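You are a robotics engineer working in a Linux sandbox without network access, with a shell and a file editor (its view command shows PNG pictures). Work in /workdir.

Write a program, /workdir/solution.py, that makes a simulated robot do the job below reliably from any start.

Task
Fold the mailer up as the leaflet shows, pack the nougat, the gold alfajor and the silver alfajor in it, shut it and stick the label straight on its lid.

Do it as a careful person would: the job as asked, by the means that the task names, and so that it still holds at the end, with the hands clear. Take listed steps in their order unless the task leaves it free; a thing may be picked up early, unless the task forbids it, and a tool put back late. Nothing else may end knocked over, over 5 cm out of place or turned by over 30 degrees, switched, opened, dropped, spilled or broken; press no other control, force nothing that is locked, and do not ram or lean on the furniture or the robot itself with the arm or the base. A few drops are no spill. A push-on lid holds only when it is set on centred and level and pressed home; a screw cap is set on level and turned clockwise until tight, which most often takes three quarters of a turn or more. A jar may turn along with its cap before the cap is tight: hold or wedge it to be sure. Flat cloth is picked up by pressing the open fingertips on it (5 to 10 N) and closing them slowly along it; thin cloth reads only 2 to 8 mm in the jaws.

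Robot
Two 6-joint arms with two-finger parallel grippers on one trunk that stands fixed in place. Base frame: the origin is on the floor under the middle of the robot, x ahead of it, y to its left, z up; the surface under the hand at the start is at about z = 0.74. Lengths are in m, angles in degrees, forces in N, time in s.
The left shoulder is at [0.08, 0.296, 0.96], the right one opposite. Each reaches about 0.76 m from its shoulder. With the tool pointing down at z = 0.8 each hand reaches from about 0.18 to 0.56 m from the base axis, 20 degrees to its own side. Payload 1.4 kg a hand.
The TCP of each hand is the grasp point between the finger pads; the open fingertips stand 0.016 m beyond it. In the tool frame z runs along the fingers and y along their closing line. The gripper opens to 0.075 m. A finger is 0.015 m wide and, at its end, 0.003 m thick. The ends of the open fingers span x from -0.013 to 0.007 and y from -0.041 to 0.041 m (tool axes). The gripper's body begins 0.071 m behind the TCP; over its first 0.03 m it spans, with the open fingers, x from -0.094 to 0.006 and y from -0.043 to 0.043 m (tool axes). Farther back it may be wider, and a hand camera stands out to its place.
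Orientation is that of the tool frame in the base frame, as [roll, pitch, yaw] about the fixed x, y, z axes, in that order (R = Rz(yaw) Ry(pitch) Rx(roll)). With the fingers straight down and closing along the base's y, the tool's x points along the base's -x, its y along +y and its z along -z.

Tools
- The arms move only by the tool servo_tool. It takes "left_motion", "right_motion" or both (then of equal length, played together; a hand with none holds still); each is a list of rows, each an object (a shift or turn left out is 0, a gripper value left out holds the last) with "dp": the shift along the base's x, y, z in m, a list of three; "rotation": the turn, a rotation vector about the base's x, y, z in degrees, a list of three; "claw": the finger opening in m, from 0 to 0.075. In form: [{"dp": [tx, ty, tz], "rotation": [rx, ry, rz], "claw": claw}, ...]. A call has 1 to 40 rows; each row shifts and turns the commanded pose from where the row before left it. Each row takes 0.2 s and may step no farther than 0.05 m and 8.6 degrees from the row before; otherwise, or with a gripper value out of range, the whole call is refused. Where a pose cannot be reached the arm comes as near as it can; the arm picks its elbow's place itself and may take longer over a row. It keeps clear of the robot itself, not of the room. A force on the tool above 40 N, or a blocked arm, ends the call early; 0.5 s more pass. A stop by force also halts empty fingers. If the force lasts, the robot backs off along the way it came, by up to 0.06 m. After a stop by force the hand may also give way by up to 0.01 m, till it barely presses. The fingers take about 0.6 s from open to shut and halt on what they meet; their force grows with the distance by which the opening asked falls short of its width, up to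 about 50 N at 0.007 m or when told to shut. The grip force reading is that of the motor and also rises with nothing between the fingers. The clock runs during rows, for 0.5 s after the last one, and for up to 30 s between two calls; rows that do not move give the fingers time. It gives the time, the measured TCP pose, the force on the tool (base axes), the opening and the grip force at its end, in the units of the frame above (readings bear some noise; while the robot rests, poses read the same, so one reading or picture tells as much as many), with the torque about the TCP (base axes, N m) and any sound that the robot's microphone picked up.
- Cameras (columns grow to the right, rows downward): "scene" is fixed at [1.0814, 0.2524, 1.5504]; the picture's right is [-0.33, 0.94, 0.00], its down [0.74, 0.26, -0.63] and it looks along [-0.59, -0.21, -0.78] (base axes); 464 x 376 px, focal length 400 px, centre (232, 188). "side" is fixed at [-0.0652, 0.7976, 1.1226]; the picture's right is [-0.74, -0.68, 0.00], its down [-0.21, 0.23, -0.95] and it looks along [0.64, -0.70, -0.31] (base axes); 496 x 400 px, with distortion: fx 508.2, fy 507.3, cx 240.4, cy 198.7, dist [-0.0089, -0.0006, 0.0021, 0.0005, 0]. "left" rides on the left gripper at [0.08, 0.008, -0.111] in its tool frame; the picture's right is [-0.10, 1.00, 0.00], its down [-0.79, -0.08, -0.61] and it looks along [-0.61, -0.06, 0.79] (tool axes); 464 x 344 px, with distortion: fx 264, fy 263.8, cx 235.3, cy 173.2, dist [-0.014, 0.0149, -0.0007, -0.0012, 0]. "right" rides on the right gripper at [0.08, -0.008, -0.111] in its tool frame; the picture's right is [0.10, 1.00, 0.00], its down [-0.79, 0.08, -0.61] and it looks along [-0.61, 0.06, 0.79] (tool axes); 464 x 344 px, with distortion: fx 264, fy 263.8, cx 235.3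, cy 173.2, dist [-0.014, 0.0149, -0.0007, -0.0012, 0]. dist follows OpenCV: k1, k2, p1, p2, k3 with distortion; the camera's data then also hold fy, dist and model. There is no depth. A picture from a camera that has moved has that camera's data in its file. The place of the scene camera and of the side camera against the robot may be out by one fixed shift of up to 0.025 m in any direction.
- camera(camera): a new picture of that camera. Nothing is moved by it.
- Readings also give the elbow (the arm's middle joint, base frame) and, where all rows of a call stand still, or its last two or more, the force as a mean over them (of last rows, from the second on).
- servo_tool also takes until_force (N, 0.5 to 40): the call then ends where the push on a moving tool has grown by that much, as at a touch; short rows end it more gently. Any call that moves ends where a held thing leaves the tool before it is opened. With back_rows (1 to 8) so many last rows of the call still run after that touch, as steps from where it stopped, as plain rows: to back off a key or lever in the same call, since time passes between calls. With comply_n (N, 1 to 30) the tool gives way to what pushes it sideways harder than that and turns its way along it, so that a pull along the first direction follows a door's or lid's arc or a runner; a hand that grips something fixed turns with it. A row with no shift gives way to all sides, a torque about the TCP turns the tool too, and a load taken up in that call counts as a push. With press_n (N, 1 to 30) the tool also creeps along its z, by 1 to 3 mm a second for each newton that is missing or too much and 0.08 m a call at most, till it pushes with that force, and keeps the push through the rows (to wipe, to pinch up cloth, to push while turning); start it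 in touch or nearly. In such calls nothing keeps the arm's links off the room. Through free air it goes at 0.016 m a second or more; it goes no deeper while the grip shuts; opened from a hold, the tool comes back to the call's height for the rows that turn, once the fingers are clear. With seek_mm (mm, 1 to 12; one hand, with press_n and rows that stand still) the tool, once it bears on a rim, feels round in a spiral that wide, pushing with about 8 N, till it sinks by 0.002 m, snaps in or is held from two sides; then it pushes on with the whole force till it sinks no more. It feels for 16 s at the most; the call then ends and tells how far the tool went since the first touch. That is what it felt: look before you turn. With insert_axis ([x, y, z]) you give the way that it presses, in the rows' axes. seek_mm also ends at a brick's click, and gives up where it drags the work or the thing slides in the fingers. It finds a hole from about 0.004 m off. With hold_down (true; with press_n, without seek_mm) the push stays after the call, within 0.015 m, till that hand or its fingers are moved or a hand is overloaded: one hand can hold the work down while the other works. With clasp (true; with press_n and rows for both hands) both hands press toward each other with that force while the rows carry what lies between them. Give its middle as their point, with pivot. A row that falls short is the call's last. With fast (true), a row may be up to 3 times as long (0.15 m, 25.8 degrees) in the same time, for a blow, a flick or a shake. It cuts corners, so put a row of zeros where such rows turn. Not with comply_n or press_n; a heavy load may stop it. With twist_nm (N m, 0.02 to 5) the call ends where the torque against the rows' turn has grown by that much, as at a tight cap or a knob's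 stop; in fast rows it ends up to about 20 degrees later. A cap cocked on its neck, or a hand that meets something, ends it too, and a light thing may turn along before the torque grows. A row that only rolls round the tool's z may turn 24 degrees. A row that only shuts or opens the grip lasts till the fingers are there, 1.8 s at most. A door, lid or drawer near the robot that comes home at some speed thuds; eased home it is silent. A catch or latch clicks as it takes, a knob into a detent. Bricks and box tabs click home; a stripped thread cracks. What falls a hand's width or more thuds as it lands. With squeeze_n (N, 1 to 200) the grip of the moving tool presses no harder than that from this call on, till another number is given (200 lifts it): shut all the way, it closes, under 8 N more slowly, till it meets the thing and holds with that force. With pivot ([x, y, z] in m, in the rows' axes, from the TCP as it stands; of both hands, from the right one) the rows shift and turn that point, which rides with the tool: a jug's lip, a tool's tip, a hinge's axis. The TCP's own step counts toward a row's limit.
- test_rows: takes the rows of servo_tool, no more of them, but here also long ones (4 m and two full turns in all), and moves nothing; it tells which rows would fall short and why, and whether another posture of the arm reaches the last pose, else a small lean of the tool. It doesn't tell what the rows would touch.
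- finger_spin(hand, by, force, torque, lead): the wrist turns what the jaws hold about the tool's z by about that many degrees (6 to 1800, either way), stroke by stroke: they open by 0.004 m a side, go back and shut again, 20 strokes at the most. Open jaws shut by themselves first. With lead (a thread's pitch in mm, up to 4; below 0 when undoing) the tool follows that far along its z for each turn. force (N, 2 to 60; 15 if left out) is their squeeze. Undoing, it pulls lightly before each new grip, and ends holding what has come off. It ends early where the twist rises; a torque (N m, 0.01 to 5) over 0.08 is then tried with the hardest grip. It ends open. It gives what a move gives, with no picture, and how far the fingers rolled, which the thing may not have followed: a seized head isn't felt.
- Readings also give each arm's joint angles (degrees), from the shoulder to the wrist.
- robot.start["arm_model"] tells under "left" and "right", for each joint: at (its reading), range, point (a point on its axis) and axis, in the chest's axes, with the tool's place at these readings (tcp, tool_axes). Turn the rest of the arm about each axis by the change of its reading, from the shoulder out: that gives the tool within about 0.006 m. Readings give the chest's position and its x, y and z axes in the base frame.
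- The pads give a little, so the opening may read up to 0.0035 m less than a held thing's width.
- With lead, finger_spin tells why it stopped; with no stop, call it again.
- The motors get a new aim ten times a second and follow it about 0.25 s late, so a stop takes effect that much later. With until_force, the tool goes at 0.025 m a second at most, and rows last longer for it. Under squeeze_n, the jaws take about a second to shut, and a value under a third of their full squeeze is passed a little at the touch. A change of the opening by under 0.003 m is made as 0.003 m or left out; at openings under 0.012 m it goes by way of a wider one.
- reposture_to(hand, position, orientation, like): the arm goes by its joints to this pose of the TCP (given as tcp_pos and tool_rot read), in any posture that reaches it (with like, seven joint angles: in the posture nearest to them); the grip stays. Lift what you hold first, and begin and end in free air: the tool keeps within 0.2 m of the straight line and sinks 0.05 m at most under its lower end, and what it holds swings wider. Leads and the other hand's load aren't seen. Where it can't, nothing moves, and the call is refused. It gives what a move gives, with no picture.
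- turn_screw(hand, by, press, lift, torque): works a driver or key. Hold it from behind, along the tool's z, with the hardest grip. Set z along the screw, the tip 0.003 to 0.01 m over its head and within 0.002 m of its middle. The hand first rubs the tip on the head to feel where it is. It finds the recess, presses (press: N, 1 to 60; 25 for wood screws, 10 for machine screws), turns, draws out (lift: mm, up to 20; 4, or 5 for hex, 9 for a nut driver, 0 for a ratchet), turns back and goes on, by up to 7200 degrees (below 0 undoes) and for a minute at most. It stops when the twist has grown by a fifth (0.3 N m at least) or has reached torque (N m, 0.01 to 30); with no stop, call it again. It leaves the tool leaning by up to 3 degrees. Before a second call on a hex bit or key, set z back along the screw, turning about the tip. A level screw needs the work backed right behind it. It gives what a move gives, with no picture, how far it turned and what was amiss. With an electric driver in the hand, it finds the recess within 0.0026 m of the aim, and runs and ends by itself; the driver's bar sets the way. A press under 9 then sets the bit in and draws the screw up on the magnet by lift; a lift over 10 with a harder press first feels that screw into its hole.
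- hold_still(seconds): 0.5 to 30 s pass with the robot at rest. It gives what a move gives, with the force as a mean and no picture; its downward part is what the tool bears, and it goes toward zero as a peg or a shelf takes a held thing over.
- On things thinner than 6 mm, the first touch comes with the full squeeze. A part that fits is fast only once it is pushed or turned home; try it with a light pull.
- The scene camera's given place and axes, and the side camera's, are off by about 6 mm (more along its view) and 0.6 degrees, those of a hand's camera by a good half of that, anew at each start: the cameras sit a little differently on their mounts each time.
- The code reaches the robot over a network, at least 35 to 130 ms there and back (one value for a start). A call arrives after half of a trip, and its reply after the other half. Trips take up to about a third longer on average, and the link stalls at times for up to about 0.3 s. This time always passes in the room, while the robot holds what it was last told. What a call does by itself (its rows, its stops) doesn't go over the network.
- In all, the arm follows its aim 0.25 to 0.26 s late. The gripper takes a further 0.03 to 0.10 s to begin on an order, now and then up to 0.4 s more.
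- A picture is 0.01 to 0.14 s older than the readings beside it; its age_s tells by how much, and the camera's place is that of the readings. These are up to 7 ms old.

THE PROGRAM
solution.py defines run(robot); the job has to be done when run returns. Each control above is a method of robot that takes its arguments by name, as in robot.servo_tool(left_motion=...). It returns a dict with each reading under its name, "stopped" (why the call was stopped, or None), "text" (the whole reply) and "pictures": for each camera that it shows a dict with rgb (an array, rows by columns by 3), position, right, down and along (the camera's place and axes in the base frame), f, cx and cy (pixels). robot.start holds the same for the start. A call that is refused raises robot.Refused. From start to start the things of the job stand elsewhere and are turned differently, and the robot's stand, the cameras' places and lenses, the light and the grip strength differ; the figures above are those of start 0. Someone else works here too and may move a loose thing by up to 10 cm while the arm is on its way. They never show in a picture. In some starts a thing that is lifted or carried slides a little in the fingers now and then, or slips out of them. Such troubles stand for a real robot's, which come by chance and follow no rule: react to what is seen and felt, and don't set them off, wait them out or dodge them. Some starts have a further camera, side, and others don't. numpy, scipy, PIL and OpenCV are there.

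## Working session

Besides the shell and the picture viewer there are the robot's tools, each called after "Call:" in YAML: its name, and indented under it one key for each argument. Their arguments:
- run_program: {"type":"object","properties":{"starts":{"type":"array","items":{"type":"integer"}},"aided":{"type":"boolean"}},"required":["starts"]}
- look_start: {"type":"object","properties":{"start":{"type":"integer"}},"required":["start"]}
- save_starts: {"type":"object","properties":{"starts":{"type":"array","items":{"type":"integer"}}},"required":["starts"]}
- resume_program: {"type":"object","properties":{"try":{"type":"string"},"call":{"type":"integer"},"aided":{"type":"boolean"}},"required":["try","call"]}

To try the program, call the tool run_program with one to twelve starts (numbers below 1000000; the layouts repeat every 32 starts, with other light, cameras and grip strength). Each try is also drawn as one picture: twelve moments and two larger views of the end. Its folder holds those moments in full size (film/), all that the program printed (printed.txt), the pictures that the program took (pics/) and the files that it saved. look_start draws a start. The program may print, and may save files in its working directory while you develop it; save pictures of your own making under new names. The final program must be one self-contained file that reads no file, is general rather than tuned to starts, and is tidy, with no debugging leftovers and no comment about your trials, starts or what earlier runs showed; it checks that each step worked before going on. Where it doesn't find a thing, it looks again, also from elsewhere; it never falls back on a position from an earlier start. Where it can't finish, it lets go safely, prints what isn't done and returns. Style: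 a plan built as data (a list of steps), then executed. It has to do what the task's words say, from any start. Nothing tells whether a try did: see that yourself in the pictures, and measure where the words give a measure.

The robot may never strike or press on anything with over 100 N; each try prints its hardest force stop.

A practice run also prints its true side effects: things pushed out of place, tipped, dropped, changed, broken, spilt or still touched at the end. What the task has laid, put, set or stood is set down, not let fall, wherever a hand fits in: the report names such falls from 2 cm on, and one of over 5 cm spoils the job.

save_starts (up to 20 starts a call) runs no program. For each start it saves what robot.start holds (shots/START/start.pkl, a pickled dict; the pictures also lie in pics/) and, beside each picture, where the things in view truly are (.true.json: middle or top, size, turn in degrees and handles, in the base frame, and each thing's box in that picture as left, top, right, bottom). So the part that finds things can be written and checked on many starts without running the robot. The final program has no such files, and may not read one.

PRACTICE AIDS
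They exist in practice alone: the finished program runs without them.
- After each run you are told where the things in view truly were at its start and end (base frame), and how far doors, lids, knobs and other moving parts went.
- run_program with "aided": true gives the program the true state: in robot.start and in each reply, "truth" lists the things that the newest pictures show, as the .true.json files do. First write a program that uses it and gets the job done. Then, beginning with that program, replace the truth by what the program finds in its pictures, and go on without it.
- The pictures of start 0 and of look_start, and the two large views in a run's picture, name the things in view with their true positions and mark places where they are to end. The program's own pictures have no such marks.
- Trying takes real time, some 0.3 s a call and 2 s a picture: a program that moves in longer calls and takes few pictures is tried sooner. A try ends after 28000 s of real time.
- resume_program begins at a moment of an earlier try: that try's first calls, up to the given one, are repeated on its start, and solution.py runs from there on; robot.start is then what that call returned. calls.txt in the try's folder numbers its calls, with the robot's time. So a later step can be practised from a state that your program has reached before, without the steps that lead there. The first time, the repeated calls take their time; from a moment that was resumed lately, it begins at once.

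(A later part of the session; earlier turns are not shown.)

```bash
cd /workdir; cat src/a_geom.py src/b_model.py src/d_robot.py
```

```text
import copy
import math

import cv2
import numpy as np
from scipy.optimize import least_squares
from scipy.spatial.transform import Rotation

# ---------------------------------------------------------------- geometry

EX, EY, EZ = np.eye(3)


def vec(*a):
    return np.array(a, float)


def unit(v):
    v = np.asarray(v, float)
    return v / max(np.linalg.norm(v), 1e-12)


def skew(v):
    return np.array([[0, -v[2], v[1]], [v[2], 0, -v[0]], [-v[1], v[0], 0]])


def rot_exp(v):
    """Rotation matrix of a rotation vector in radians."""
    angle = math.sqrt(v[0] * v[0] + v[1] * v[1] + v[2] * v[2])
    if angle < 1e-12:
        return np.eye(3)
    k = skew(v) / angle
    return np.eye(3) + math.sin(angle) * k + (1 - math.cos(angle)) * (k @ k)


def rot_log(r):
    return cv2.Rodrigues(np.ascontiguousarray(r))[0].ravel() if np.trace(r) < 2.99 else \
        0.5 * vec(r[2, 1] - r[1, 2], r[0, 2] - r[2, 0], r[1, 0] - r[0, 1])


def rot(axis, degrees):
    """Rotation about an axis, or an array of them for an array of angles."""
    k, angle = skew(unit(axis)), np.radians(degrees)[..., None, None]
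    return np.eye(3) + np.sin(angle) * k + (1 - np.cos(angle)) * (k @ k)


def turned(r, v):
    return (r @ np.asarray(v, float)[..., None])[..., 0]


def pose(p=(0, 0, 0), r=np.eye(3)):
    """A pose from a place and axes, or an array of poses from arrays of them."""
    p = np.asarray(p, float)
    t = np.zeros(np.broadcast_shapes(p.shape[:-1], r.shape[:-2]) + (4, 4))
    t[..., :3, :3], t[..., :3, 3], t[..., 3, 3] = r, p, 1
    return t


def inv(t):
    return pose(-t[:3, :3].T @ t[:3, 3], t[:3, :3].T)


def apply(t, points):
    return np.asarray(points, float) @ t[:3, :3].T + t[:3, 3]


def turn_about(point, axis, degrees):
    r = rot(axis, degrees)
    return pose(point - turned(r, point), r)


def gap(a, b):
    """Shift and rotation vector that lead from pose a to pose b."""
    return np.r_[b[:3, 3] - a[:3, 3], rot_log(b[:3, :3] @ a[:3, :3].T)]


def nudge(t, d):
    return pose(t[:3, 3] + d[:3], rot_exp(d[3:]) @ t[:3, :3])


def yaw_of(t):
    return math.degrees(math.atan2(t[1, 0], t[0, 0]))


def wrap(degrees, period=360.0):
    return (degrees + period / 2) % period - period / 2


DOWN = np.diag([-1.0, 1.0, -1.0])


class Chain:
    """Kinematics of one arm, from the model that the robot gives; angles in radians."""

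    JOINTS = [0, 1, 3, 4, 5, 6]

    def __init__(self, model, chest):
        self.at = np.radians(model["at"])[self.JOINTS]
        self.low, self.high = np.radians(model["range"])[self.JOINTS].T
        self.points = np.array(model["point"])[self.JOINTS] + chest
        self.axes = np.array([unit(a) for a in np.array(model["axis"])[self.JOINTS]])
        u, _, vt = np.linalg.svd(np.array(model["tool_axes"]).T)
        self.tool = pose(np.array(model["tcp"]) + chest, u @ vt)
        wrist = self.points[5] + self.axes[5] * ((self.points[4] - self.points[5]) @ self.axes[5])
        self.wrist = apply(inv(self.tool), wrist)
        self.bones = np.linalg.norm(np.diff([*self.points[1:4], wrist], axis=0), axis=1)
        self.sense = np.where([1, 0, 0, 0, 1, 1], -self.axes[0, 2], 1)
        self.zero = np.zeros(6)
        self.zero = self.at - self.postures(self.tool)[0]

    def postures(self, tools):
        """Joint angles for an array of poses, with the places of shoulder, elbow and both wrist motors.
        Beyond the arm's reach the elbow's angle goes on falling."""
        x, y, z = np.moveaxis(tools[..., :3, :3], -1, 0)
        wrist = tools[..., :3, 3] + turned(tools[..., :3, :3], self.wrist)
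        azimuth = np.arctan2(wrist[..., 1] - self.points[0, 1], wrist[..., 0] - self.points[0, 0])
        ahead = np.stack([np.cos(azimuth), np.sin(azimuth), 0 * azimuth], -1)
        aside = np.cross(EZ, ahead)
        pitch = np.arctan2((z * ahead).sum(-1), -z[..., 2])
        along = ahead * np.sin(pitch)[..., None] - EZ * np.cos(pitch)[..., None]
        shoulder = self.points[0] * (1, 1, 0) + EZ * self.points[1, 2] + ahead * np.linalg.norm((self.points[1] - self.points[0])[:2])
        upper, fore, short = self.bones
        span = wrist - short * along - shoulder
        cosine = ((span ** 2).sum(-1) - upper ** 2 - fore ** 2) / (2 * upper * fore)
        bend = np.arccos(np.clip(cosine, -1, 1))
        rise = np.arctan2((span * ahead).sum(-1), span[..., 2]) - np.arctan2(fore * np.sin(bend), upper + fore * np.cos(bend))
        elbow = shoulder + upper * (ahead * np.sin(rise)[..., None] + EZ * np.cos(rise)[..., None])
        fifth = np.cross(along, aside)
        q = np.stack([-azimuth, rise, bend - 6 * np.maximum(cosine - 1, 0), np.pi - pitch - rise - bend,
                      np.arcsin(np.clip((z * aside).sum(-1), -1, 1)), np.arctan2(-(fifth * y).sum(-1), -(fifth * x).sum(-1))], -1)
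        return q * self.sense + self.zero, np.stack([shoulder, elbow, shoulder + span, wrist + 0.075 * fifth], -2)

    def tools(self, q):
        """The tool's poses for an array of joint angles."""
        out = self.tool
        for i in reversed(range(6)):
            out = turn_about(self.points[i], self.axes[i], np.degrees(q[..., i] - self.at[i])) @ out
        return out

    def frames(self, q):
        """Point and axis of each joint, and the tool's pose."""
        r, t = np.eye(3), np.zeros(3)
        points, axes = np.empty((6, 3)), np.empty((6, 3))
        for i in range(6):
            points[i], axes[i] = r @ self.points[i] + t, r @ self.axes[i]
            step = rot_exp(self.axes[i] * (q[i] - self.at[i]))
            t = t + r @ (self.points[i] - step @ self.points[i])
            r = r @ step
        return points, axes, pose(t, r) @ self.tool

    def forward(self, q):
        return self.frames(q)[2]

    def jacobian(self, q):
        points, axes, tool = self.frames(q)
        return np.vstack([np.cross(axes, tool[:3, 3] - points).T, axes.T]), tool

    def load(self, q):
        """The torque of the arm's own weight about each joint, in N m."""
        points, axes, tool = self.frames(q)
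        centres = [(points[1] + points[2]) / 2, (points[2] + points[3]) / 2, points[4], points[5], apply(tool, (-0.04, 0, -0.1))]
        weights = 9.81 * vec(1.47, 0.98, 0.47, 0.4, 0.7)
        torque = np.zeros(6)
        for j in range(1, 6):
            arm = weights[j - 1:] @ (centres[j - 1:] - points[j])
            torque[j] = arm[0] * axes[j, 1] - arm[1] * axes[j, 0]
        return torque

    def inverse(self, target, q, limits=(-np.inf, np.inf), rounds=40):
        """Joint angles nearest to the target pose, and what is left of the way in m."""
        weight = vec(1, 1, 1, 0.2, 0.2, 0.2)
        q = np.array(q, float)
        for _ in range(rounds):
            jac, tool = self.jacobian(q)
            error = gap(tool, target) * weight
            if np.linalg.norm(error) < 2e-5:
                break
            jac = jac * weight[:, None]
            step = np.linalg.solve(jac.T @ jac + 1e-4 * np.eye(6), jac.T @ error)
            pinned = (q + step < limits[0]) & (q <= limits[0]) | (q + step > limits[1]) & (q >= limits[1])
            if pinned.any():
                jac = jac * ~pinned
                step = np.linalg.solve(jac.T @ jac + 1e-4 * np.eye(6), jac.T @ error)
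            q = np.clip(q + step / max(1.0, np.abs(step).max() / 0.4), *limits)
            if np.abs(step).max() < 1e-5:
                break
        return q, float(np.linalg.norm(error))


# ---------------------------------------------------------------- the mailer's shape
# Its frame: origin in the middle of the base, x toward the lid, y to the left, z up.

CARD = 0.003
HALF_DEPTH, HALF_WIDTH, HEIGHT = 0.054, 0.0833, 0.0727
LID_HINGE, FLAP_HINGE = HALF_DEPTH + HEIGHT, 0.2311
SIDES = {"left": 1, "right": -1}


def blank_panels():
    """Each panel of the flat blank: parent, a point of its crease, the way it extends, outline."""

    def mirrored(half):
        return half + [(u, -v) for u, v in reversed(half) if v]

    slot = [(0.0175, 0.074), (0.0395, 0.074), (0.0395, 0.0785), (0.0175, 0.0785)]
    ear = [(0.0565, 0.080), (0.1245, 0.080), (0.1228, 0.105), (0.110, 0.1288), (0.061, 0.1288), (0.0572, 0.125)]
    inner = [(0.052, 0.1631), (0.0505, 0.2335), (0.038, 0.2335), (0.037, 0.2375), (0.020, 0.2375), (0.019, 0.2335)]
    wing = [(0.128, 0.0723), (0.226, 0.0723), (0.203, 0.135), (0.173, 0.135), (0.160, 0.126), (0.148, 0.114),
            (0.139, 0.102), (0.133, 0.090)]
    panels = {
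        "base": (None, (0, 0), (1, 0), mirrored([(-HALF_DEPTH, HALF_WIDTH), (HALF_DEPTH, HALF_WIDTH)])),
        "front": ("base", (-HALF_DEPTH, 0), (-1, 0), mirrored(
            [(-0.1155, 0), (-0.1185, 0.0078), (-0.1264, 0.011), (-0.1264, 0.080), (-HALF_DEPTH, 0.080)])),
        "back": ("base", (HALF_DEPTH, 0), (1, 0), mirrored([(HALF_DEPTH, 0.080), (LID_HINGE, 0.080)])),
        "lid": ("back", (LID_HINGE, 0), (1, 0), mirrored([(LID_HINGE, 0.0723), (FLAP_HINGE, 0.0723)])),
        "flap": ("lid", (FLAP_HINGE, 0), (1, 0), mirrored(
            [(FLAP_HINGE, 0.0665), (0.278, 0.0665), (0.288, 0.0638), (0.295, 0.0565), (0.2977, 0.0465)])),
    }
    holes = []
    for side, s in SIDES.items():
        parts = {
            "front ear": ("front", 0.080, [(-u, v) for u, v in ear]),
            "back ear": ("back", 0.080, ear),
            "outer": ("base", HALF_WIDTH, [(-0.0555, HALF_WIDTH), (0.0555, HALF_WIDTH), (0.0555, 0.1563), (-0.0555, 0.1563)]),
            "top": (side + " outer", 0.1563, [(-0.052, 0.1563), (0.052, 0.1563), (0.052, 0.1631), (-0.052, 0.1631)]),
            "inner": (side + " top", 0.1631, inner + [(-u, v) for u, v in reversed(inner)]),
            "wing": ("lid", 0.0723, wing),
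        }
        for part, (parent, crease, outline) in parts.items():
            panels[side + " " + part] = (parent, (0, s * crease), (0, s), [(u, s * v) for u, v in outline])
        holes += [[(k * u, s * v) for u, v in slot] for k in (1, -1)]
    return panels, holes


PANELS, SLOTS = blank_panels()
NAMES = list(PANELS)
INDEX = {name: i for i, name in enumerate(NAMES)}
PARENT = [INDEX.get(PANELS[n][0], -1) for n in NAMES]
OUTLINES = [np.array([corner + (0,) for corner in PANELS[n][3]], float) for n in NAMES]
CREASE_POINT = np.array([PANELS[n][1] + (0,) for n in NAMES], float)
CREASE_AXIS = np.array([np.cross(PANELS[n][2] + (0,), EZ) for n in NAMES])


def carried_by():
    """[i, j] tells whether folding crease j moves panel i."""
    table = np.zeros((len(NAMES), len(NAMES)), bool)
    for i in range(len(NAMES)):
        j = i
        while j > 0:
            table[i, j] = True
            j = PARENT[j]
    return table


CARRIED = carried_by()
MAP_ORIGIN, MAP_STEP = vec(-0.135, -0.245), 0.0005


def panel_map():
    """The flat blank as a raster of panel numbers, -1 beside it."""
    image = np.full((981, 881), 255, np.uint8)
    for value, outline in [(i, PANELS[n][3]) for i, n in enumerate(NAMES)] + [(255, s) for s in SLOTS]:
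        cv2.fillPoly(image, [np.round((np.array(outline) - MAP_ORIGIN) / MAP_STEP * 8).astype(np.int32)], value, shift=3)
    return image.astype(np.int8)


PANEL_MAP = panel_map()


def outline_samples(step=0.004):
    """Points along every panel's outline: panel number, point and outward normal in the flat blank."""
    owner, points, normals = [], [], []
    for i, outline, inward in [(i, PANELS[n][3], 1) for i, n in enumerate(NAMES)] + [(0, s, -1) for s in SLOTS]:
        corners = np.array(outline)
        following = np.roll(corners, -1, 0)
        sense = inward * np.sign(np.sum(corners[:, 0] * following[:, 1] - corners[:, 1] * following[:, 0]))
        for a, b in zip(corners, following):
            count = int(np.linalg.norm(b - a) / step)
            along = unit(b - a)
            for k in range(count):
                owner.append(i)
                points.append([*(a + (b - a) * (k + 0.5) / count), 0])
                normals.append([sense * along[1], -sense * along[0], 0])
    return np.array(owner), np.array(points), np.array(normals)


EDGE_OWNER, EDGE_POINT, EDGE_NORMAL = outline_samples()


class Mailer:
    """Where the mailer is and how far each crease is folded, in degrees."""

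    def __init__(self, frame, angles=None):
        self.frame = frame
        self.angles = np.zeros(len(NAMES)) if angles is None else np.array(angles, float)

    def __getitem__(self, name):
        return self.angles[INDEX[name]]

    def folded(self, changes):
        other = Mailer(self.frame.copy(), self.angles)
        for name, angle in changes.items():
            other.angles[INDEX[name]] = angle
        return other

    def moved(self, motion):
        return Mailer(motion @ self.frame, self.angles)

    def poses(self):
        """For each panel, the transform from the flat blank into the base frame."""
        out = [self.frame]
        for i in range(1, len(NAMES)):
            out.append(out[PARENT[i]] @ turn_about(CREASE_POINT[i], CREASE_AXIS[i], self.angles[i]))
        return np.array(out)

    def point(self, panel, u, v, w=0.0):
        return apply(self.poses()[INDEX[panel]], (u, v, w))


def cast(poses, eye, targets):
    """For rays from the eye through the targets: the first panel met (-1 for none) and how far along."""
    first, reach = np.full(len(targets), -1), np.full(len(targets), np.inf)
    for i, panel in enumerate(poses):
        origin = (eye - panel[:3, 3]) @ panel[:3, :3]
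        rays = (targets - eye) @ panel[:3, :3]
        t = -origin[2] / np.where(np.abs(rays[:, 2]) < 1e-9, 1e-9, rays[:, 2])
        cell = np.clip(np.round((origin[:2] + t[:, None] * rays[:, :2] - MAP_ORIGIN) / MAP_STEP), 0, (880, 980)).astype(int)
        hit = (PANEL_MAP[cell[:, 1], cell[:, 0]] == i) & (t > 0) & (t < reach)
        first[hit], reach[hit] = i, t[hit]
    return first, reach


# ---------------------------------------------------------------- the robot

TABLE = 0.74
TIP = 0.016
FRICTION = np.radians([0.41, 0.32, 0.48, 1.0, 0.92, 0.93])
FRICTION_PER_LOAD = np.radians([0, 0.14, 0.13, 0.14, 0, 0])
SCATTER = np.radians([0.12, 0.2, 0.3, 0.3, 0.15, 0.15])
BACKLASH = np.radians([0.13, 0.10, 0.06, 0.17, 0.12, 0.14])
STIFFNESS = vec(80, 80, 80, 10, 10, 10)
ROW_TIME = 0.2


class Unfinished(Exception):
    """A step could not be done."""


class Stop:
    """A point of a hand's path: its pose, its jaw opening, the force that it exerts at a spot of the tool,
    and what its fingers may touch. The pose may be an array of candidates."""

    def __init__(self, tool, claw=None, force=(0, 0, 0), touch=(), spot=(0, 0, TIP)):
        self.tool, self.claw, self.force, self.touch, self.spot = tool, claw, np.asarray(force, float), touch, spot

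    def load(self):
        return np.r_[self.force, self.spot]

    def but(self, shift=(0, 0, 0), **changes):
        other = copy.copy(self)
        other.__dict__.update(changes)
        other.tool = pose(other.tool[..., :3, 3] + shift, other.tool[..., :3, :3])
        return other

    def carried(self, motion):
        return self.but(tool=motion @ self.tool)

    def back(self, distance):
        """Drawn back along the fingers, without force."""
        return self.but(self.tool[..., :3, 2] * -np.asarray(distance)[..., None], force=np.zeros(3))


class Hand:
    """One arm: what its motors read, where it was told to be, and where its tool truly is."""

    def __init__(self, name, start):
        self.name, self.side = name, SIDES[name]
        self.chain = Chain(start["arm_model"][name], np.array(start["chest position"]))
        self.offset = np.zeros(6)
        self.lean = np.zeros(6)
        self.habit = np.tile([1.0, 0.0], (6, 1))
        self.habit_doubt = np.tile(np.diag([0.15, math.radians(0.25)]) ** 2, (6, 1, 1))
        self.calibrated = False
        self.read(start)
        self.aim = self.reading.copy()
        self.goal = self.tool()
        self.claw, self.load = self.opening, np.zeros(6)
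        self.mount = self.nominal_mount = inv(self.reading) @ View(start["pictures"][name]).given

    def read(self, reply):
        name = self.name
        turn = Rotation.from_euler("xyz", reply[name + "_tool_rot"], degrees=True).as_matrix()
        self.reading = pose(reply[name + "_tcp_pos"], turn)
        self.motor = self.chain.inverse(self.reading, np.radians(reply[name + "_joint angles"])[Chain.JOINTS], rounds=3)[0]
        self.opening = float(reply[name + "_grip_width"])
        self.wrench = np.r_[reply[name + "_contact_force"], reply[name + "_torque"]]

    def joints(self):
        return self.motor + self.offset - BACKLASH * self.lean

    def tool(self):
        return self.chain.forward(self.joints())

    def limits(self, spare=0.0):
        low = self.chain.low + self.offset + 0.035
        low[2] = max(low[2], math.radians(21))
        return low + spare, self.chain.high + self.offset - 0.035 - spare

    def solve(self, target, seed=None, spare=0.0):
        """True joint angles for a pose, and by how much it is missed; spare keeps them off their limits."""
        limits = self.limits(spare)
        return self.chain.inverse(target, np.clip(self.chain.postures(target)[0], *limits) if seed is None else seed, limits)

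    def band(self, q):
        return FRICTION + FRICTION_PER_LOAD * np.abs(self.chain.load(q))

    def lead(self, q, lean):
        """How far a command has to be ahead of the motors to keep them going that way."""
        return self.habit[:, 0] * self.band(q) * lean + self.habit[:, 1]

    def asked(self):
        return self.chain.inverse(self.aim, self.motor)[0]

    def learn(self, moved):
        """Adapts the friction's size and bias to how far the joints trail after a move through free air."""
        miss = self.asked() - self.motor - self.lead(self.motor, self.lean)
        for j, band in enumerate(self.band(self.motor)):
            if moved[j] and abs(miss[j]) < 0.02:
                slope = vec(band * self.lean[j], 1)
                spread = self.habit_doubt[j] @ slope
                gain = spread / (slope @ spread + SCATTER[j] ** 2)
                self.habit[j] += gain * miss[j]
                self.habit_doubt[j] -= 0.9 * np.outer(gain, spread)

    def held(self):
        """The stop at which the hand was last told to stay."""
        return Stop(self.goal, self.claw, self.load[:3], spot=self.load[3:])

    def command(self, q, lean, load):
        """The pose to ask for, so that the joints rest at q when they come from the side of lean and exert the load."""
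        jac, tool = self.chain.jacobian(q)
        torques = jac.T @ np.r_[load[:3], np.cross(tool[:3, :3] @ load[3:], load[:3])]
        wanted = q - self.offset + BACKLASH * lean + self.lead(q, lean) + torques / STIFFNESS
        return self.chain.forward(np.clip(wanted, self.chain.low + 0.006, self.chain.high - 0.006))

    def push(self):
        """The force that the tool exerts, as far as the joints' lag shows it while they move."""
        torque = STIFFNESS * (self.asked() - self.motor - self.lead(self.motor, self.lean))
        weight = 1 / (STIFFNESS * SCATTER)
        return np.linalg.lstsq(self.chain.jacobian(self.motor)[0][:3].T * weight[:, None], torque * weight, rcond=None)[0]


def between(a, b, share):
    return nudge(a, gap(a, b) * share)


class Rig:
    """Moves the hands along paths of true tool poses and takes pictures whose poses are corrected."""

    def __init__(self, robot):
        self.robot = robot
        self.hands = {name: Hand(name, robot.start) for name in SIDES}
        self.left, self.right = self.hands["left"], self.hands["right"]
        self.fixed = [name for name in ("scene", "side") if name in robot.start["pictures"]]
        self.fixed_pose = {}
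        self.card_green = {}
        self.reply = robot.start

    def take(self, reply):
        self.reply = reply
        for hand in self.hands.values():
            hand.read(reply)
        return reply

    def play(self, commands, claws=None, **options):
        """Sends commanded poses, one a row, as many for each hand. Tells whether all rows ran."""
        rows = {hand: [] for hand in commands}
        last = {hand: hand.aim for hand in commands}
        for k in range(len(next(iter(commands.values())))):
            steps = {hand: gap(last[hand], poses[k]) for hand, poses in commands.items()}
            parts = int(max(max(np.linalg.norm(d[:3]) / 0.048, np.linalg.norm(d[3:]) / 0.145) for d in steps.values())) + 1
            for hand, d in steps.items():
                for _ in range(parts):
                    row = {"dp": (d[:3] / parts).tolist(), "rotation": np.degrees(d[3:] / parts).tolist()}
                    if claws and hand in claws:
                        hand.claw = row["claw"] = float(np.clip(claws[hand][k], 0, 0.075))
                    rows[hand].append(row)
                last[hand] = commands[hand][k]
        count = len(next(iter(rows.values())))
        for first in range(0, count, 40):
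            motions = {hand.name + "_motion": part[first:first + 40] for hand, part in rows.items()}
            reply = self.take(self.robot.servo_tool(**motions, **options))
            if reply["stopped"] or "out of reach" in reply["text"]:
                trace("cut short", reply["stopped"], [line for line in reply["text"].split("\n") if "reach" in line])  #dev
                for hand in commands:
                    self.anchor(hand)
                return False
        for hand in commands:
            hand.aim = last[hand]
        return True

    def anchor(self, hand):
        """Commands the pose where the hand is, after a call that ended at an unknown point of its rows."""
        hand.aim, hand.goal, hand.load = hand.reading.copy(), hand.tool(), np.zeros(6)
        turn = Rotation.from_matrix(hand.aim[:3, :3]).as_euler("xyz", degrees=True)
        self.take(self.robot.reposture_to(hand=hand.name, position=hand.aim[:3, 3].tolist(), orientation=turn.tolist()))

    def follow(self, tracks, rest=1, jaws=True, **options):
        """Runs tracks of rows (true joint angles, opening, load), leading each joint by its friction."""
        commands, claws = {}, {}
        for hand, track in tracks.items():
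            track = track + track[-1:] * rest
            lean, before, commands[hand] = hand.lean.copy(), hand.joints(), []
            for q, _, load in track:
                moving = np.abs(q - before) > 0.002
                lean = np.where(moving, np.sign(q - before), lean)
                before = np.where(moving, q, before)
                commands[hand].append(hand.command(q, lean, load))
            claws[hand] = [claw for _, claw, _ in track]
            hand.lean, hand.goal, hand.load = lean, hand.chain.forward(track[-1][0]), track[-1][2]
        return self.play(commands, claws if jaws else None, **options)

    def move(self, paths, speed=0.12, free=False, **options):
        """Takes each hand through its stops: on straight lines, or by its joints where free."""
        paths = {hand: path if isinstance(path, list) else [path] for hand, path in paths.items()}
        legs = max(len(path) for path in paths.values())
        tracks = {hand: [] for hand in paths}
        at = {}
        for hand in paths:
            begin = hand.held() if hand.load[:3].any() else Stop(hand.tool(), hand.claw)
            at[hand] = (begin, hand.solve(begin.tool, hand.joints())[0])
        for leg in range(legs):
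            ends, count = {}, 1
            for hand, path in paths.items():
                (begin, q), end = at[hand], path[min(leg, len(path) - 1)]
                q_end, miss = hand.solve(end.tool, None if free else q)
                if miss > 0.002:  #dev
                    trace("miss", hand.name, round(miss, 4), np.degrees(q_end).round())  #dev
                ends[hand] = (end.but(claw=begin.claw if end.claw is None else end.claw), q_end)
                way = gap(begin.tool, end.tool)
                way = max(np.linalg.norm(way[:3]), 0.2 * np.linalg.norm(way[3:]), 0.2 * np.abs(q_end - q).max())
                count = max(count, math.ceil(way / (speed * ROW_TIME)), math.ceil(np.linalg.norm(end.force - begin.force) / 4))
            shares = np.arange(1, count + 1) / count
            if leg == legs - 1 and speed > 0.05:
                shares = np.r_[shares[:-1], 1 - 0.45 / count, 1 - 0.12 / count, 1]
            for hand in paths:
                (begin, q), (end, q_end) = at[hand], ends[hand]
                for share in shares:
                    q = at[hand][1] + (q_end - at[hand][1]) * share if free else hand.solve(between(begin.tool, end.tool, share), q)[0]
                    tracks[hand].append((q, begin.claw + (end.claw - begin.claw) * share, begin.load() + (end.load() - begin.load()) * share))
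                at[hand] = (end, q)
        done = self.follow(tracks, **options)
        if done and free:
            for hand, track in tracks.items():
                hand.learn(np.abs(track[-1][0] - track[-6:][0][0]) > 0.03)
        return done

    def grip(self, hand, opening, **options):
        """Moves the jaws alone."""
        self.play({hand: [hand.aim] * 3}, {hand: [opening] * 3}, **options)

    def wait(self, seconds):
        self.take(self.robot.hold_still(seconds=seconds))

    def settle(self, hands, within=0.001, tries=3):
        """Corrects what friction has left between the hands and their goals."""
        for _ in range(tries):
            off = [h for h in hands if np.linalg.norm(gap(h.tool(), h.goal)[:3]) > within]
            if not off:
                return
            commands = {}
            for hand in off:
                error = hand.solve(hand.goal, hand.joints())[0] - hand.joints()
                wrong = np.abs(error) > 0.0015
                turning = wrong & (error * hand.lean <= 0)
                hand.lean = np.where(turning, np.sign(error), hand.lean)
                lead, needed = hand.asked() - hand.motor, hand.lead(hand.motor, hand.lean)
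                lead = np.where(turning, needed + 2 * BACKLASH * hand.lean, np.where(wrong, (lead + needed) / 2, lead))
                wanted = np.clip(hand.motor + lead + error * wrong, hand.chain.low + 0.006, hand.chain.high - 0.006)
                commands[hand] = [hand.chain.forward(wanted)] * 2
            self.play(commands)

    def view(self, name, picture=None):
        """A picture from a camera, with its best known pose and the robot marked as hiding what it covers."""
        view = View(picture or self.robot.camera(camera=name)["pictures"][name])
        own = self.hands.get(name)
        if own:
            view.motor, view.lean = own.motor.copy(), own.lean.copy()
            points, axes, tool = own.chain.frames(own.joints())
            camera = tool @ own.mount
            jac = np.vstack([np.cross(axes, camera[:3, 3] - points).T, axes.T])
            doubt = np.radians([0.12, 0.12, 0.15, 0.2, 0.2, 0.25] if own.calibrated else [1.5, 1.5, 1.5, 2, 2, 4])
            floor = [0.0005] * 3 + [0.001] * 3 if own.calibrated else [0.004] * 3 + [0.005] * 3
            view.expect(camera, jac @ np.diag(doubt ** 2) @ jac.T + np.diag(floor) ** 2)
        elif name in self.fixed_pose:
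            view.expect(*self.fixed_pose[name])
        for hand in self.hands.values():
            points, _, tool = hand.chain.frames(hand.joints())
            exact = hand.calibrated and (own or name in self.fixed_pose)
            margin = 0.003 if exact and hand is own else 0.006 if exact or hand is own else 0.015
            for piece in gripper_pieces(hand.opening)[:-3 if hand is own else None]:
                view.hide(apply(tool, piece), margin)
            if hand is not own:
                for a, b in ((1, 2), (2, 3), (3, 5), (4, 5)):
                    view.hide(np.array([points[a], points[b], points[b] + 1e-3]), 0.045)
        if name not in self.card_green and card_colour(view) is not None:
            self.card_green[name] = card_colour(view)
        view.card_green = self.card_green.get(name, view.card_green)
        view.name = name
        return view
```

```bash
cd /workdir; cat src/e_calib.py src/f_plan.py src/g_job.py
```

```text
# ---------------------------------------------------------------- getting the bearings

def facing(heading, pitch=0.0, roll=0.0):
    """Tool axes: the camera looks toward heading; pitch swings the fingers that way, roll to its left."""
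    return rot(EZ, heading) @ rot(EY, np.negative(pitch)) @ rot(EX, roll) @ DOWN


def bearing(hand, point):
    """The direction in which the hand's arm stretches to reach a point."""
    away = np.asarray(point)[:2] - hand.chain.points[0][:2]
    return math.degrees(math.atan2(away[1], away[0]))


def leaning(hand, point, heading, lean):
    """Tool axes with the fingers swung away from the arm's own shoulder."""
    toward = bearing(hand, point)
    return rot(rot(EZ, toward) @ EY, -lean) @ facing(heading)


def looking_at(point, axes, height):
    """The tool pose at that height over a point from which the hand's camera sees the point well."""
    sight = axes @ unit((-0.42, 0, 0.9))
    eye_to_tool = -axes @ vec(0.08, 0, -0.11)
    return pose(point + sight * (height - eye_to_tool[2]) / sight[2] + eye_to_tool, axes)


def parked(hand):
    return Stop(pose((0.27, hand.side * 0.36, 0.99), facing(-hand.side * 10, 12)))


def sightings(rig, hand, blank):
    """Pictures of the flat blank from several postures of one arm."""
    views = []
    for turn, lean, ahead, across, height in ((0, 5, 0.03, 0, 0.17), (50, 15, 0.0, 0.03, 0.13), (-50, 15, 0.05, 0.03, 0.13),
                                              (0, 25, 0.03, -0.02, 0.12), (0, -8, 0.0, 0.09, 0.12)):
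        point = apply(blank.frame, (ahead, hand.side * across, 0))
        for extra in range(0, 40, 5):
            target = looking_at(point, leaning(hand, point, bearing(hand, point) + turn, lean + extra), height)
            if hand.solve(target, spare=0.05)[1] < 0.001:
                break
        rig.move({hand: Stop(target, 0.075)}, 0.25, free=True)
        views.append(rig.view(hand.name))
    hand.mount = mount_from_fingers(views, hand.nominal_mount, hand.opening)
    return views


def solve_offsets(rig, seen, blank):
    """Joint offsets of both arms, camera mounts and the blank's place, from cameras located against the blank."""
    hands = list(rig.hands.values())
    spread = np.r_[np.tile(np.r_[np.radians([1.5, 1.0, 1.0, 1.5, 1.5, 3.5]), [0.0004] * 3, [0.002] * 3], 2), 0.05, 0.05, 0.0005, 0.2]

    def placed(x):
        return nudge(blank.frame, vec(x[24], x[25], x[26], 0, 0, x[27]))

    def misses(x):
        out, moved = [], placed(x) @ inv(blank.frame)
        for view, weight in seen:
            k = hands.index(rig.hands[view.name])
            own = x[12 * k:12 * k + 12]
            camera = hands[k].chain.forward(view.motor + own[:6] - BACKLASH * view.lean) @ hands[k].mount
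            out.append(weight @ gap(camera @ pose(own[6:9], rot_exp(own[9:])), moved @ view.pose))
        return np.concatenate(out + [x / spread])

    result = least_squares(misses, np.zeros(28), x_scale=spread, loss="soft_l1", f_scale=2)
    x = result.x
    trace("calibration", np.sqrt(np.mean(result.fun ** 2)).round(2), np.degrees(x[:6]).round(1), np.degrees(x[12:18]).round(1), x[24:])  #dev
    return x, placed(x), float(np.sqrt(np.mean(result.fun ** 2)))


def calibrate(rig):
    """Finds the flat blank and uses it as the measure for both arms and all cameras. Returns the blank."""
    level = TABLE + CARD / 2
    views = [rig.view(name, picture) for name, picture in rig.robot.start["pictures"].items()]
    frame = find_blank(views, level)
    blank = Fit(views, Mailer(frame), 0.03, 5).run().mailer
    seen = []
    for hand, other in ((rig.left, rig.right), (rig.right, rig.left)):
        rig.move({other: parked(other)}, 0.25, free=True)
        for view in sightings(rig, hand, blank):
            fit = Fit([view], blank).run(40)
            trace(hand.name, fit.agreement)  #dev
            agree, expected = fit.agreement[0]
            if agree > 80 and agree > 0.7 * expected:
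                floor = np.diag([0.0004] * 3 + [0.0015] * 3) ** 2
                seen.append((view, np.linalg.cholesky(np.linalg.inv(fit.covariance[-6:, -6:] + floor)).T))
    x, frame, misfit = solve_offsets(rig, seen, blank)
    for k, hand in enumerate(rig.hands.values()):
        own = x[12 * k:12 * k + 12]
        hand.offset, hand.mount, hand.calibrated = own[:6], hand.mount @ pose(own[6:9], rot_exp(own[9:])), True
    frame[2, 3] = level
    blank = Mailer(frame)
    rig.move({hand: parked(hand) for hand in rig.hands.values()}, 0.25, free=True)
    for name in rig.fixed:
        view = rig.view(name)
        fit = Fit([view], blank).run()
        trace(name, fit.agreement)  #dev
        rig.fixed_pose[name] = (view.pose, fit.covariance[-6:, -6:] * 0.3 + np.diag([0.0002] * 6) ** 2)
    return blank


# ---------------------------------------------------------------- keeping clear

def gripper_balls():
    """Balls that fill the shut gripper: centres in the tool frame, radii, and the side of the finger (or 0)."""
    balls = []
    heights, backs, fronts, thicknesses = np.array(FINGER_SECTIONS)[::-1].T
    for z in (0.0145, 0.009, 0.002, -0.007, -0.018, -0.031, -0.046, -0.066):
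        back, front, radius = (np.interp(z, heights, part) for part in (backs, fronts, thicknesses / 2))
        for x in np.linspace(back + radius, front - radius, 2 if z > -0.01 else 3 if z > -0.05 else 4):
            balls += [(x, s * radius, z, radius, s) for s in (1, -1)]
    balls += [(x, y, -0.085, 0.016, 0) for x in (-0.083, -0.045, -0.007) for y in (-0.029, 0.029)]
    balls += [(-0.044, 0, -0.12, 0.035, 0), (-0.044, 0, -0.166, 0.04, 0), (0.015, 0, -0.128, 0.016, 0), (0.055, 0, -0.128, 0.016, 0)]
    balls += [(0.095, y, -0.119, 0.022, 0) for y in (-0.008, 0.008)]
    balls = np.array(balls)
    return balls[:, :3], balls[:, 3], balls[:, 4]


BALL_CENTRE, BALL_RADIUS, BALL_SIDE = gripper_balls()
ARM_BALLS = np.array([(0, 0, 0, 1), (0, 0, 1, 0), (0, 0.25, 0.75, 0), (0, 0.5, 0.5, 0), (0, 0.75, 0.25, 0), (0, 1, 0, 0)])
RADII = np.r_[BALL_RADIUS, 0.04, 0.045, 0.04, 0.04, 0.045, 0.055]
ON_FINGER = np.r_[BALL_SIDE != 0, np.zeros(len(ARM_BALLS), bool)]
ON_TIP = ON_FINGER & (np.resize(BALL_CENTRE[:, 2], len(RADII)) > -0.035)
ROOM = np.r_[np.clip(0.2 * (np.linalg.norm(BALL_CENTRE - EZ * TIP, axis=1) - 0.007), 0, 0.016), [0.02] * len(ARM_BALLS)]
COARSE = (RADII > 0.009) | (np.arange(len(RADII)) % 6 < 2)
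TRUNK = (pose((0, 0, 0.9)), vec(0.06, 0.06, 0.5))
PEDESTAL = (pose((0, 0, 0.5)), vec(0.146, 0.45, 0.35))


def panel_boxes():
    """Boxes that fill the panels of the flat blank: name, panel number, pose and half sizes."""
    boxes = []
    for i, name in enumerate(NAMES):
        low, high = OUTLINES[i].min(0), OUTLINES[i].max(0)
        if name.endswith("wing"):
            side = np.sign(low[1])
            low[0], high[0] = 0.168, 0.218
            boxes.append((name + " root", i, pose((0.1645, side * 0.1, 0), rot(EZ, side * 50)), vec(0.03, 0.02, CARD / 2)))
        boxes.append((name, i, pose((low + high) / 2), (high - low + EZ * CARD) / 2))
    return boxes


PANEL_BOXES = panel_boxes()


def solids_of(mailer):
    """The panels that stand off the table, as boxes by name: pose and half sizes."""
    poses = mailer.poses()
    return {name: (poses[i] @ place, halves) for name, i, place, halves in PANEL_BOXES
            if poses[i, 2, 2] < 0.999 or poses[i, 2, 3] > TABLE + 0.01}


def posed_balls(hand, tools, claw):
    """Centres of an arm's balls for an array of poses, and how far its joints go into their last degrees."""
    q, bones = hand.chain.postures(tools)
    centres = (BALL_CENTRE + np.outer(BALL_SIDE, EY) * np.asarray(claw)[..., None, None] / 2) @ np.swapaxes(tools[..., :3, :3], -1, -2) + tools[..., None, :3, 3]
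    low, high = hand.limits(0.15)
    return np.concatenate([centres, ARM_BALLS @ bones], -2), np.maximum(np.maximum(low - q, q - high), 0) / 0.13


def crowding(centres, solids, touch, extra=0.0):
    """For each ball, how much of the room it should have is taken: 0 for none, 1 where it runs into something."""
    room = ROOM + extra
    taken = (room - (centres[..., 2] - RADII - TABLE)) / (room + 0.008) * ~(ON_FINGER & ("table" in touch))
    if solids:
        frames, halves = (np.array(part) for part in zip(*solids.values()))
        axes = frames[:, :3, :3].transpose(1, 2, 0).reshape(3, -1).astype(np.float32)
        origins = np.einsum("bji,bj->ib", frames[:, :3, :3], frames[:, :3, 3]).astype(np.float32)
        beyond = np.abs((centres.astype(np.float32) @ axes).reshape(*centres.shape[:-1], 3, -1) - origins) - halves.T.astype(np.float32)
        distance = np.sqrt((np.maximum(beyond, 0) ** 2).sum(-2)) + np.minimum(beyond.max(-2), 0) - RADII[:, None]
        allowed = ON_FINGER[:, None] & np.array([name in touch for name in solids])
        wanted = np.where(allowed, 0, np.asarray(room)[..., None] + 0.004)
        share = (wanted - distance) / (wanted + np.where(allowed, 0.006, 0.001))
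        taken = np.maximum(taken, (share * ~(ON_TIP[:, None] & ("all" in touch))).max(-1))
    return np.maximum(taken, 0)


def widened(centres, tools, claw):
    """The balls with the jaws wide open, as the robot takes them when it keeps clear of itself."""
    sides = np.r_[BALL_SIDE, np.zeros(len(ARM_BALLS))][:, None]
    return centres + sides * (tools[..., :3, 1] * (0.0375 - np.asarray(claw)[..., None] / 2))[..., None, :]


def cramping(wide):
    """The same against the robot's pedestal."""
    beyond = np.abs(wide[..., :len(BALL_SIDE), :] - PEDESTAL[0][:3, 3]) - PEDESTAL[1]
    distance = np.linalg.norm(np.maximum(beyond, 0), axis=-1) + np.minimum(beyond.max(-1), 0) - BALL_RADIUS
    return np.maximum((0.04 - distance + np.where(BALL_SIDE == 0, 0.008, 0.02)) / 0.025, 0).max(-1, keepdims=True)


def jostling(one, other):
    """The same between the two arms."""
    one, other = one[..., COARSE, :], other[..., COARSE, :]
    squared = (one ** 2).sum(-1)[..., None] + (other ** 2).sum(-1)[..., None, :] - 2 * one @ np.swapaxes(other, -1, -2)
    distance = np.sqrt(np.maximum(squared, 0)) - RADII[COARSE] - RADII[COARSE, None]
    return np.maximum((0.025 - distance.min(-1)) / 0.028, 0)


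class Moment:
    """A moment of a planned action: its phase, the mailer's shape, and the stops of the hands that move."""

    def __init__(self, phase, mailer, stops):
        self.phase, self.mailer, self.stops = phase, mailer, stops


def judge(script, solids, still):
    """The cost of a list of moments, and its worst tightness: beyond 1 it cannot be run. Still are hands that stay put."""
    cost, worst, placed = 0, 0, {}
    wide = {hand: posed_balls(hand, hand.tool(), 0.075)[0] for hand in still}
    for moment in script:
        around, parts = {**solids, **solids_of(moment.mailer)}, []
        for hand, stop in moment.stops.items():
            centres, strain = posed_balls(hand, stop.tool, stop.claw)
            placed[hand] = (centres, stop.touch)
            wide[hand] = widened(centres, stop.tool, stop.claw)
            parts += [strain, cramping(wide[hand])]
        parts += [crowding(centres, around, touch) for centres, touch in placed.values()]
        if len(wide) == 2:
            parts.append(jostling(*wide.values()))
        for part in parts:
            cost = cost + part.max(-1) ** 2 + 0.1 * (part ** 2).sum(-1)
            worst = np.maximum(worst, part.max(-1))
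        if judge.verbose and max(p.max() for p in parts) > judge.verbose:  #dev
            trace("  key", moment.phase, [h.name for h in moment.stops], [(round(float(p.max()), 2), int(p.argmax())) for p in parts], culprits(placed, around))  #dev
    return cost, worst


judge.verbose = False  #dev
RANDOM = np.random.default_rng(1)


def choose(rate, ranges, rounds=6, count=160):
    """The parameters within their ranges that rate best. A range is (low, high) or (low, liked, high)."""
    low, high = (np.array([r[k] for r in ranges.values()], float) for k in (0, -1))
    liked = np.array([r[1] if len(r) == 3 else np.nan for r in ranges.values()])
    trial = RANDOM.uniform(low, high, (2 * count, len(low)))
    for _ in range(rounds):
        cost, worst = rate(dict(zip(ranges, trial.T)))
        cost = cost + np.nansum(((trial - liked) / (high - low + 1e-9)) ** 2, 1)
        order = np.argsort(cost)[:count // 8]
        elite, best = trial[order], (float(cost[order[0]]), float(worst[order[0]]), dict(zip(ranges, trial[order[0]])))
        parents = elite[RANDOM.integers(len(elite), size=(3, count))]
        fresh = (parents[0] + elite[0]) / 2 + 0.6 * (parents[1] - parents[2]) + RANDOM.normal(0, 0.025, parents[0].shape) * (high - low)
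        trial = np.vstack([elite[:4], np.clip(fresh, low, high)])
    return best


def route(hand, stop, other, solids):
    """Stops that take a hand to this one by its joints, round everything; None if there is no such way."""
    begin, end = hand.joints(), hand.solve(stop.tool)[0]
    claw = max(hand.opening, stop.claw or 0)
    still = posed_balls(other, other.tool(), 0.075)[0]
    shares = np.linspace(0, 1, 25)
    blend = np.array([np.interp(shares, (0, 0.33, 0.67, 1), row) for row in np.eye(4)]).T
    extra = 0.015 * np.minimum(np.minimum(shares, 1 - shares) * 5, 1)[:, None]

    def corners(p):
        bulge = np.stack(list(p.values()), -1).reshape(-1, 2, 6)
        return np.linspace(begin, end, 4) + np.pad(bulge, ((0, 0), (1, 1), (0, 0)))

    def tightness(q):
        tools = hand.chain.tools(q)
        centres, strain = posed_balls(hand, tools, claw)
        wide = widened(centres, tools, claw)
        taken = np.maximum(crowding(centres, solids, (), extra).max(-1), jostling(wide, still).max(-1))
        return np.maximum(taken, np.maximum(strain.max(-1), cramping(wide)[..., 0]) * 0.8)

    def rate(p):
        q = corners(p)
        taken = tightness(blend @ q)
        taken = taken - np.maximum(np.maximum(direct[0] * (1 - shares * 8), direct[-1] * (shares * 8 - 7)) - 0.3, 0)
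        return (np.maximum(taken, 0) ** 3).sum(1) + 0.15 * np.linalg.norm(np.diff(q, axis=1), axis=2).sum(1), taken[:, 1:-1].max(1)

    direct = tightness(begin + (end - begin) * shares[:, None])
    if direct.max() < 0.25:
        return [stop]
    for span in (0.3, 0.7):
        cost, worst, p = choose(rate, {k: (-span, 0, span) for k in range(12)}, 6, 48)
        if worst < 0.8:
            return [stop.but(tool=tool) for tool in hand.chain.tools(corners(p)[0, 1:3])] + [stop]
    trace("no route", hand.name, worst, direct.round(1))  #dev
    return None


# ---------------------------------------------------------------- the job's state

class Job:
    """What is known of the mailer and the things round it, and the moves that every step needs."""

    def __init__(self, rig):
        self.rig, self.mailer = rig, None
        self.fixtures = {"trunk": TRUNK}
        self.kept = []

    def other(self, hand):
        return self.rig.left if hand is self.rig.right else self.rig.right

    def solids(self):
        return dict(self.fixtures)

    def overhang(self):
        return self.edge - apply(self.mailer.frame, (-LID_HINGE, 0, 0))[0]

    def place_for_blank(self):
        return pose(EX * (self.overhang() - 0.03)) @ self.mailer.frame

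    def look(self, unsure=None, shift=0.006, turn=2.0, reach=16):
        """Brings the mailer's place and creases up to date; unsure gives creases and the angles that they may have."""
        views = [self.rig.view(name) for name in self.rig.fixed[:1] + list(SIDES)]
        slack = {name: 2.5 for name in NAMES[1:] if abs(self.mailer[name]) > 1}
        for name, angles in (unsure or {}).items():
            expected = self.mailer[name]
            self.mailer = min((self.mailer.folded({name: angle}) for angle in [expected, *angles]),
                              key=lambda shape: mismatch(views, shape) + 3e-6 * abs(shape[name] - expected))
            slack[name] = 8
        fit = Fit(views, self.mailer, shift, turn, slack).run(reach)
        self.mailer = fit.mailer
        report(self, fit)  #dev
        return fit

    def travel(self, stops):
        """Takes the hands to these stops through free air, one after the other."""
        waiting = list(stops)
        for _ in range(4):
            around = {**self.solids(), **solids_of(self.mailer)}
            for hand in waiting[:]:
                way = route(hand, stops[hand], self.other(hand), around)
                if way:
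                    self.rig.move({hand: way}, 0.25, free=True)
                    waiting.remove(hand)
            if not waiting:
                return
            aside = self.other(waiting[0])
            way = aside not in self.kept and route(aside, parked(aside), waiting[0], around)
            if way:
                self.rig.move({aside: way}, 0.25, free=True)
                waiting += [aside] if aside in stops and aside not in waiting else []
        raise Unfinished("no free way for the hands")

    def play(self, script, phases, speed, **options):
        """Runs the moments of these phases."""
        moments = [moment for moment in script if moment.phase in phases.split()]
        paths = {hand: [] for moment in moments for hand in moment.stops}
        for moment in moments:
            for hand, path in paths.items():
                path.append(moment.stops.get(hand, path[-1] if path else hand.held()))
        done = self.rig.move(paths, speed, **options)
        show_move(self, phases, paths)  #dev
        return done

    def plan(self, action):
        """The best way of doing an action: its tightness, its parameters and its hands."""
        plans = []
        for way in action.ways(self):
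            plans.append((*choose(lambda p: judge(action.script(self, p, *way), self.solids(), self.kept), action.ranges(self, *way)), way))
            if plans[-1][1] < 0.65:
                break
        cost, worst, p, way = min(plans, key=lambda plan: plan[0])
        show_plan(self, action, plans, cost, worst, p, way)  #dev
        return worst, p, way

    def perform(self, action):
        """Plans an action, takes the hands to its start, looks again and runs it."""
        worst, p, way = self.plan(action)
        if worst > 1.3:
            raise Unfinished("the hands cannot get at it")
        starts = action.script(self, p, *way)[0].stops
        idle = [hand for hand in self.rig.hands.values() if hand not in starts and hand not in self.kept]
        self.travel({**{hand: parked(hand) for hand in idle if np.linalg.norm(gap(hand.goal, parked(hand).tool)) > 0.01}, **starts})
        self.look()
        action.run(self, lambda: action.script(self, p, *way), *way)
```

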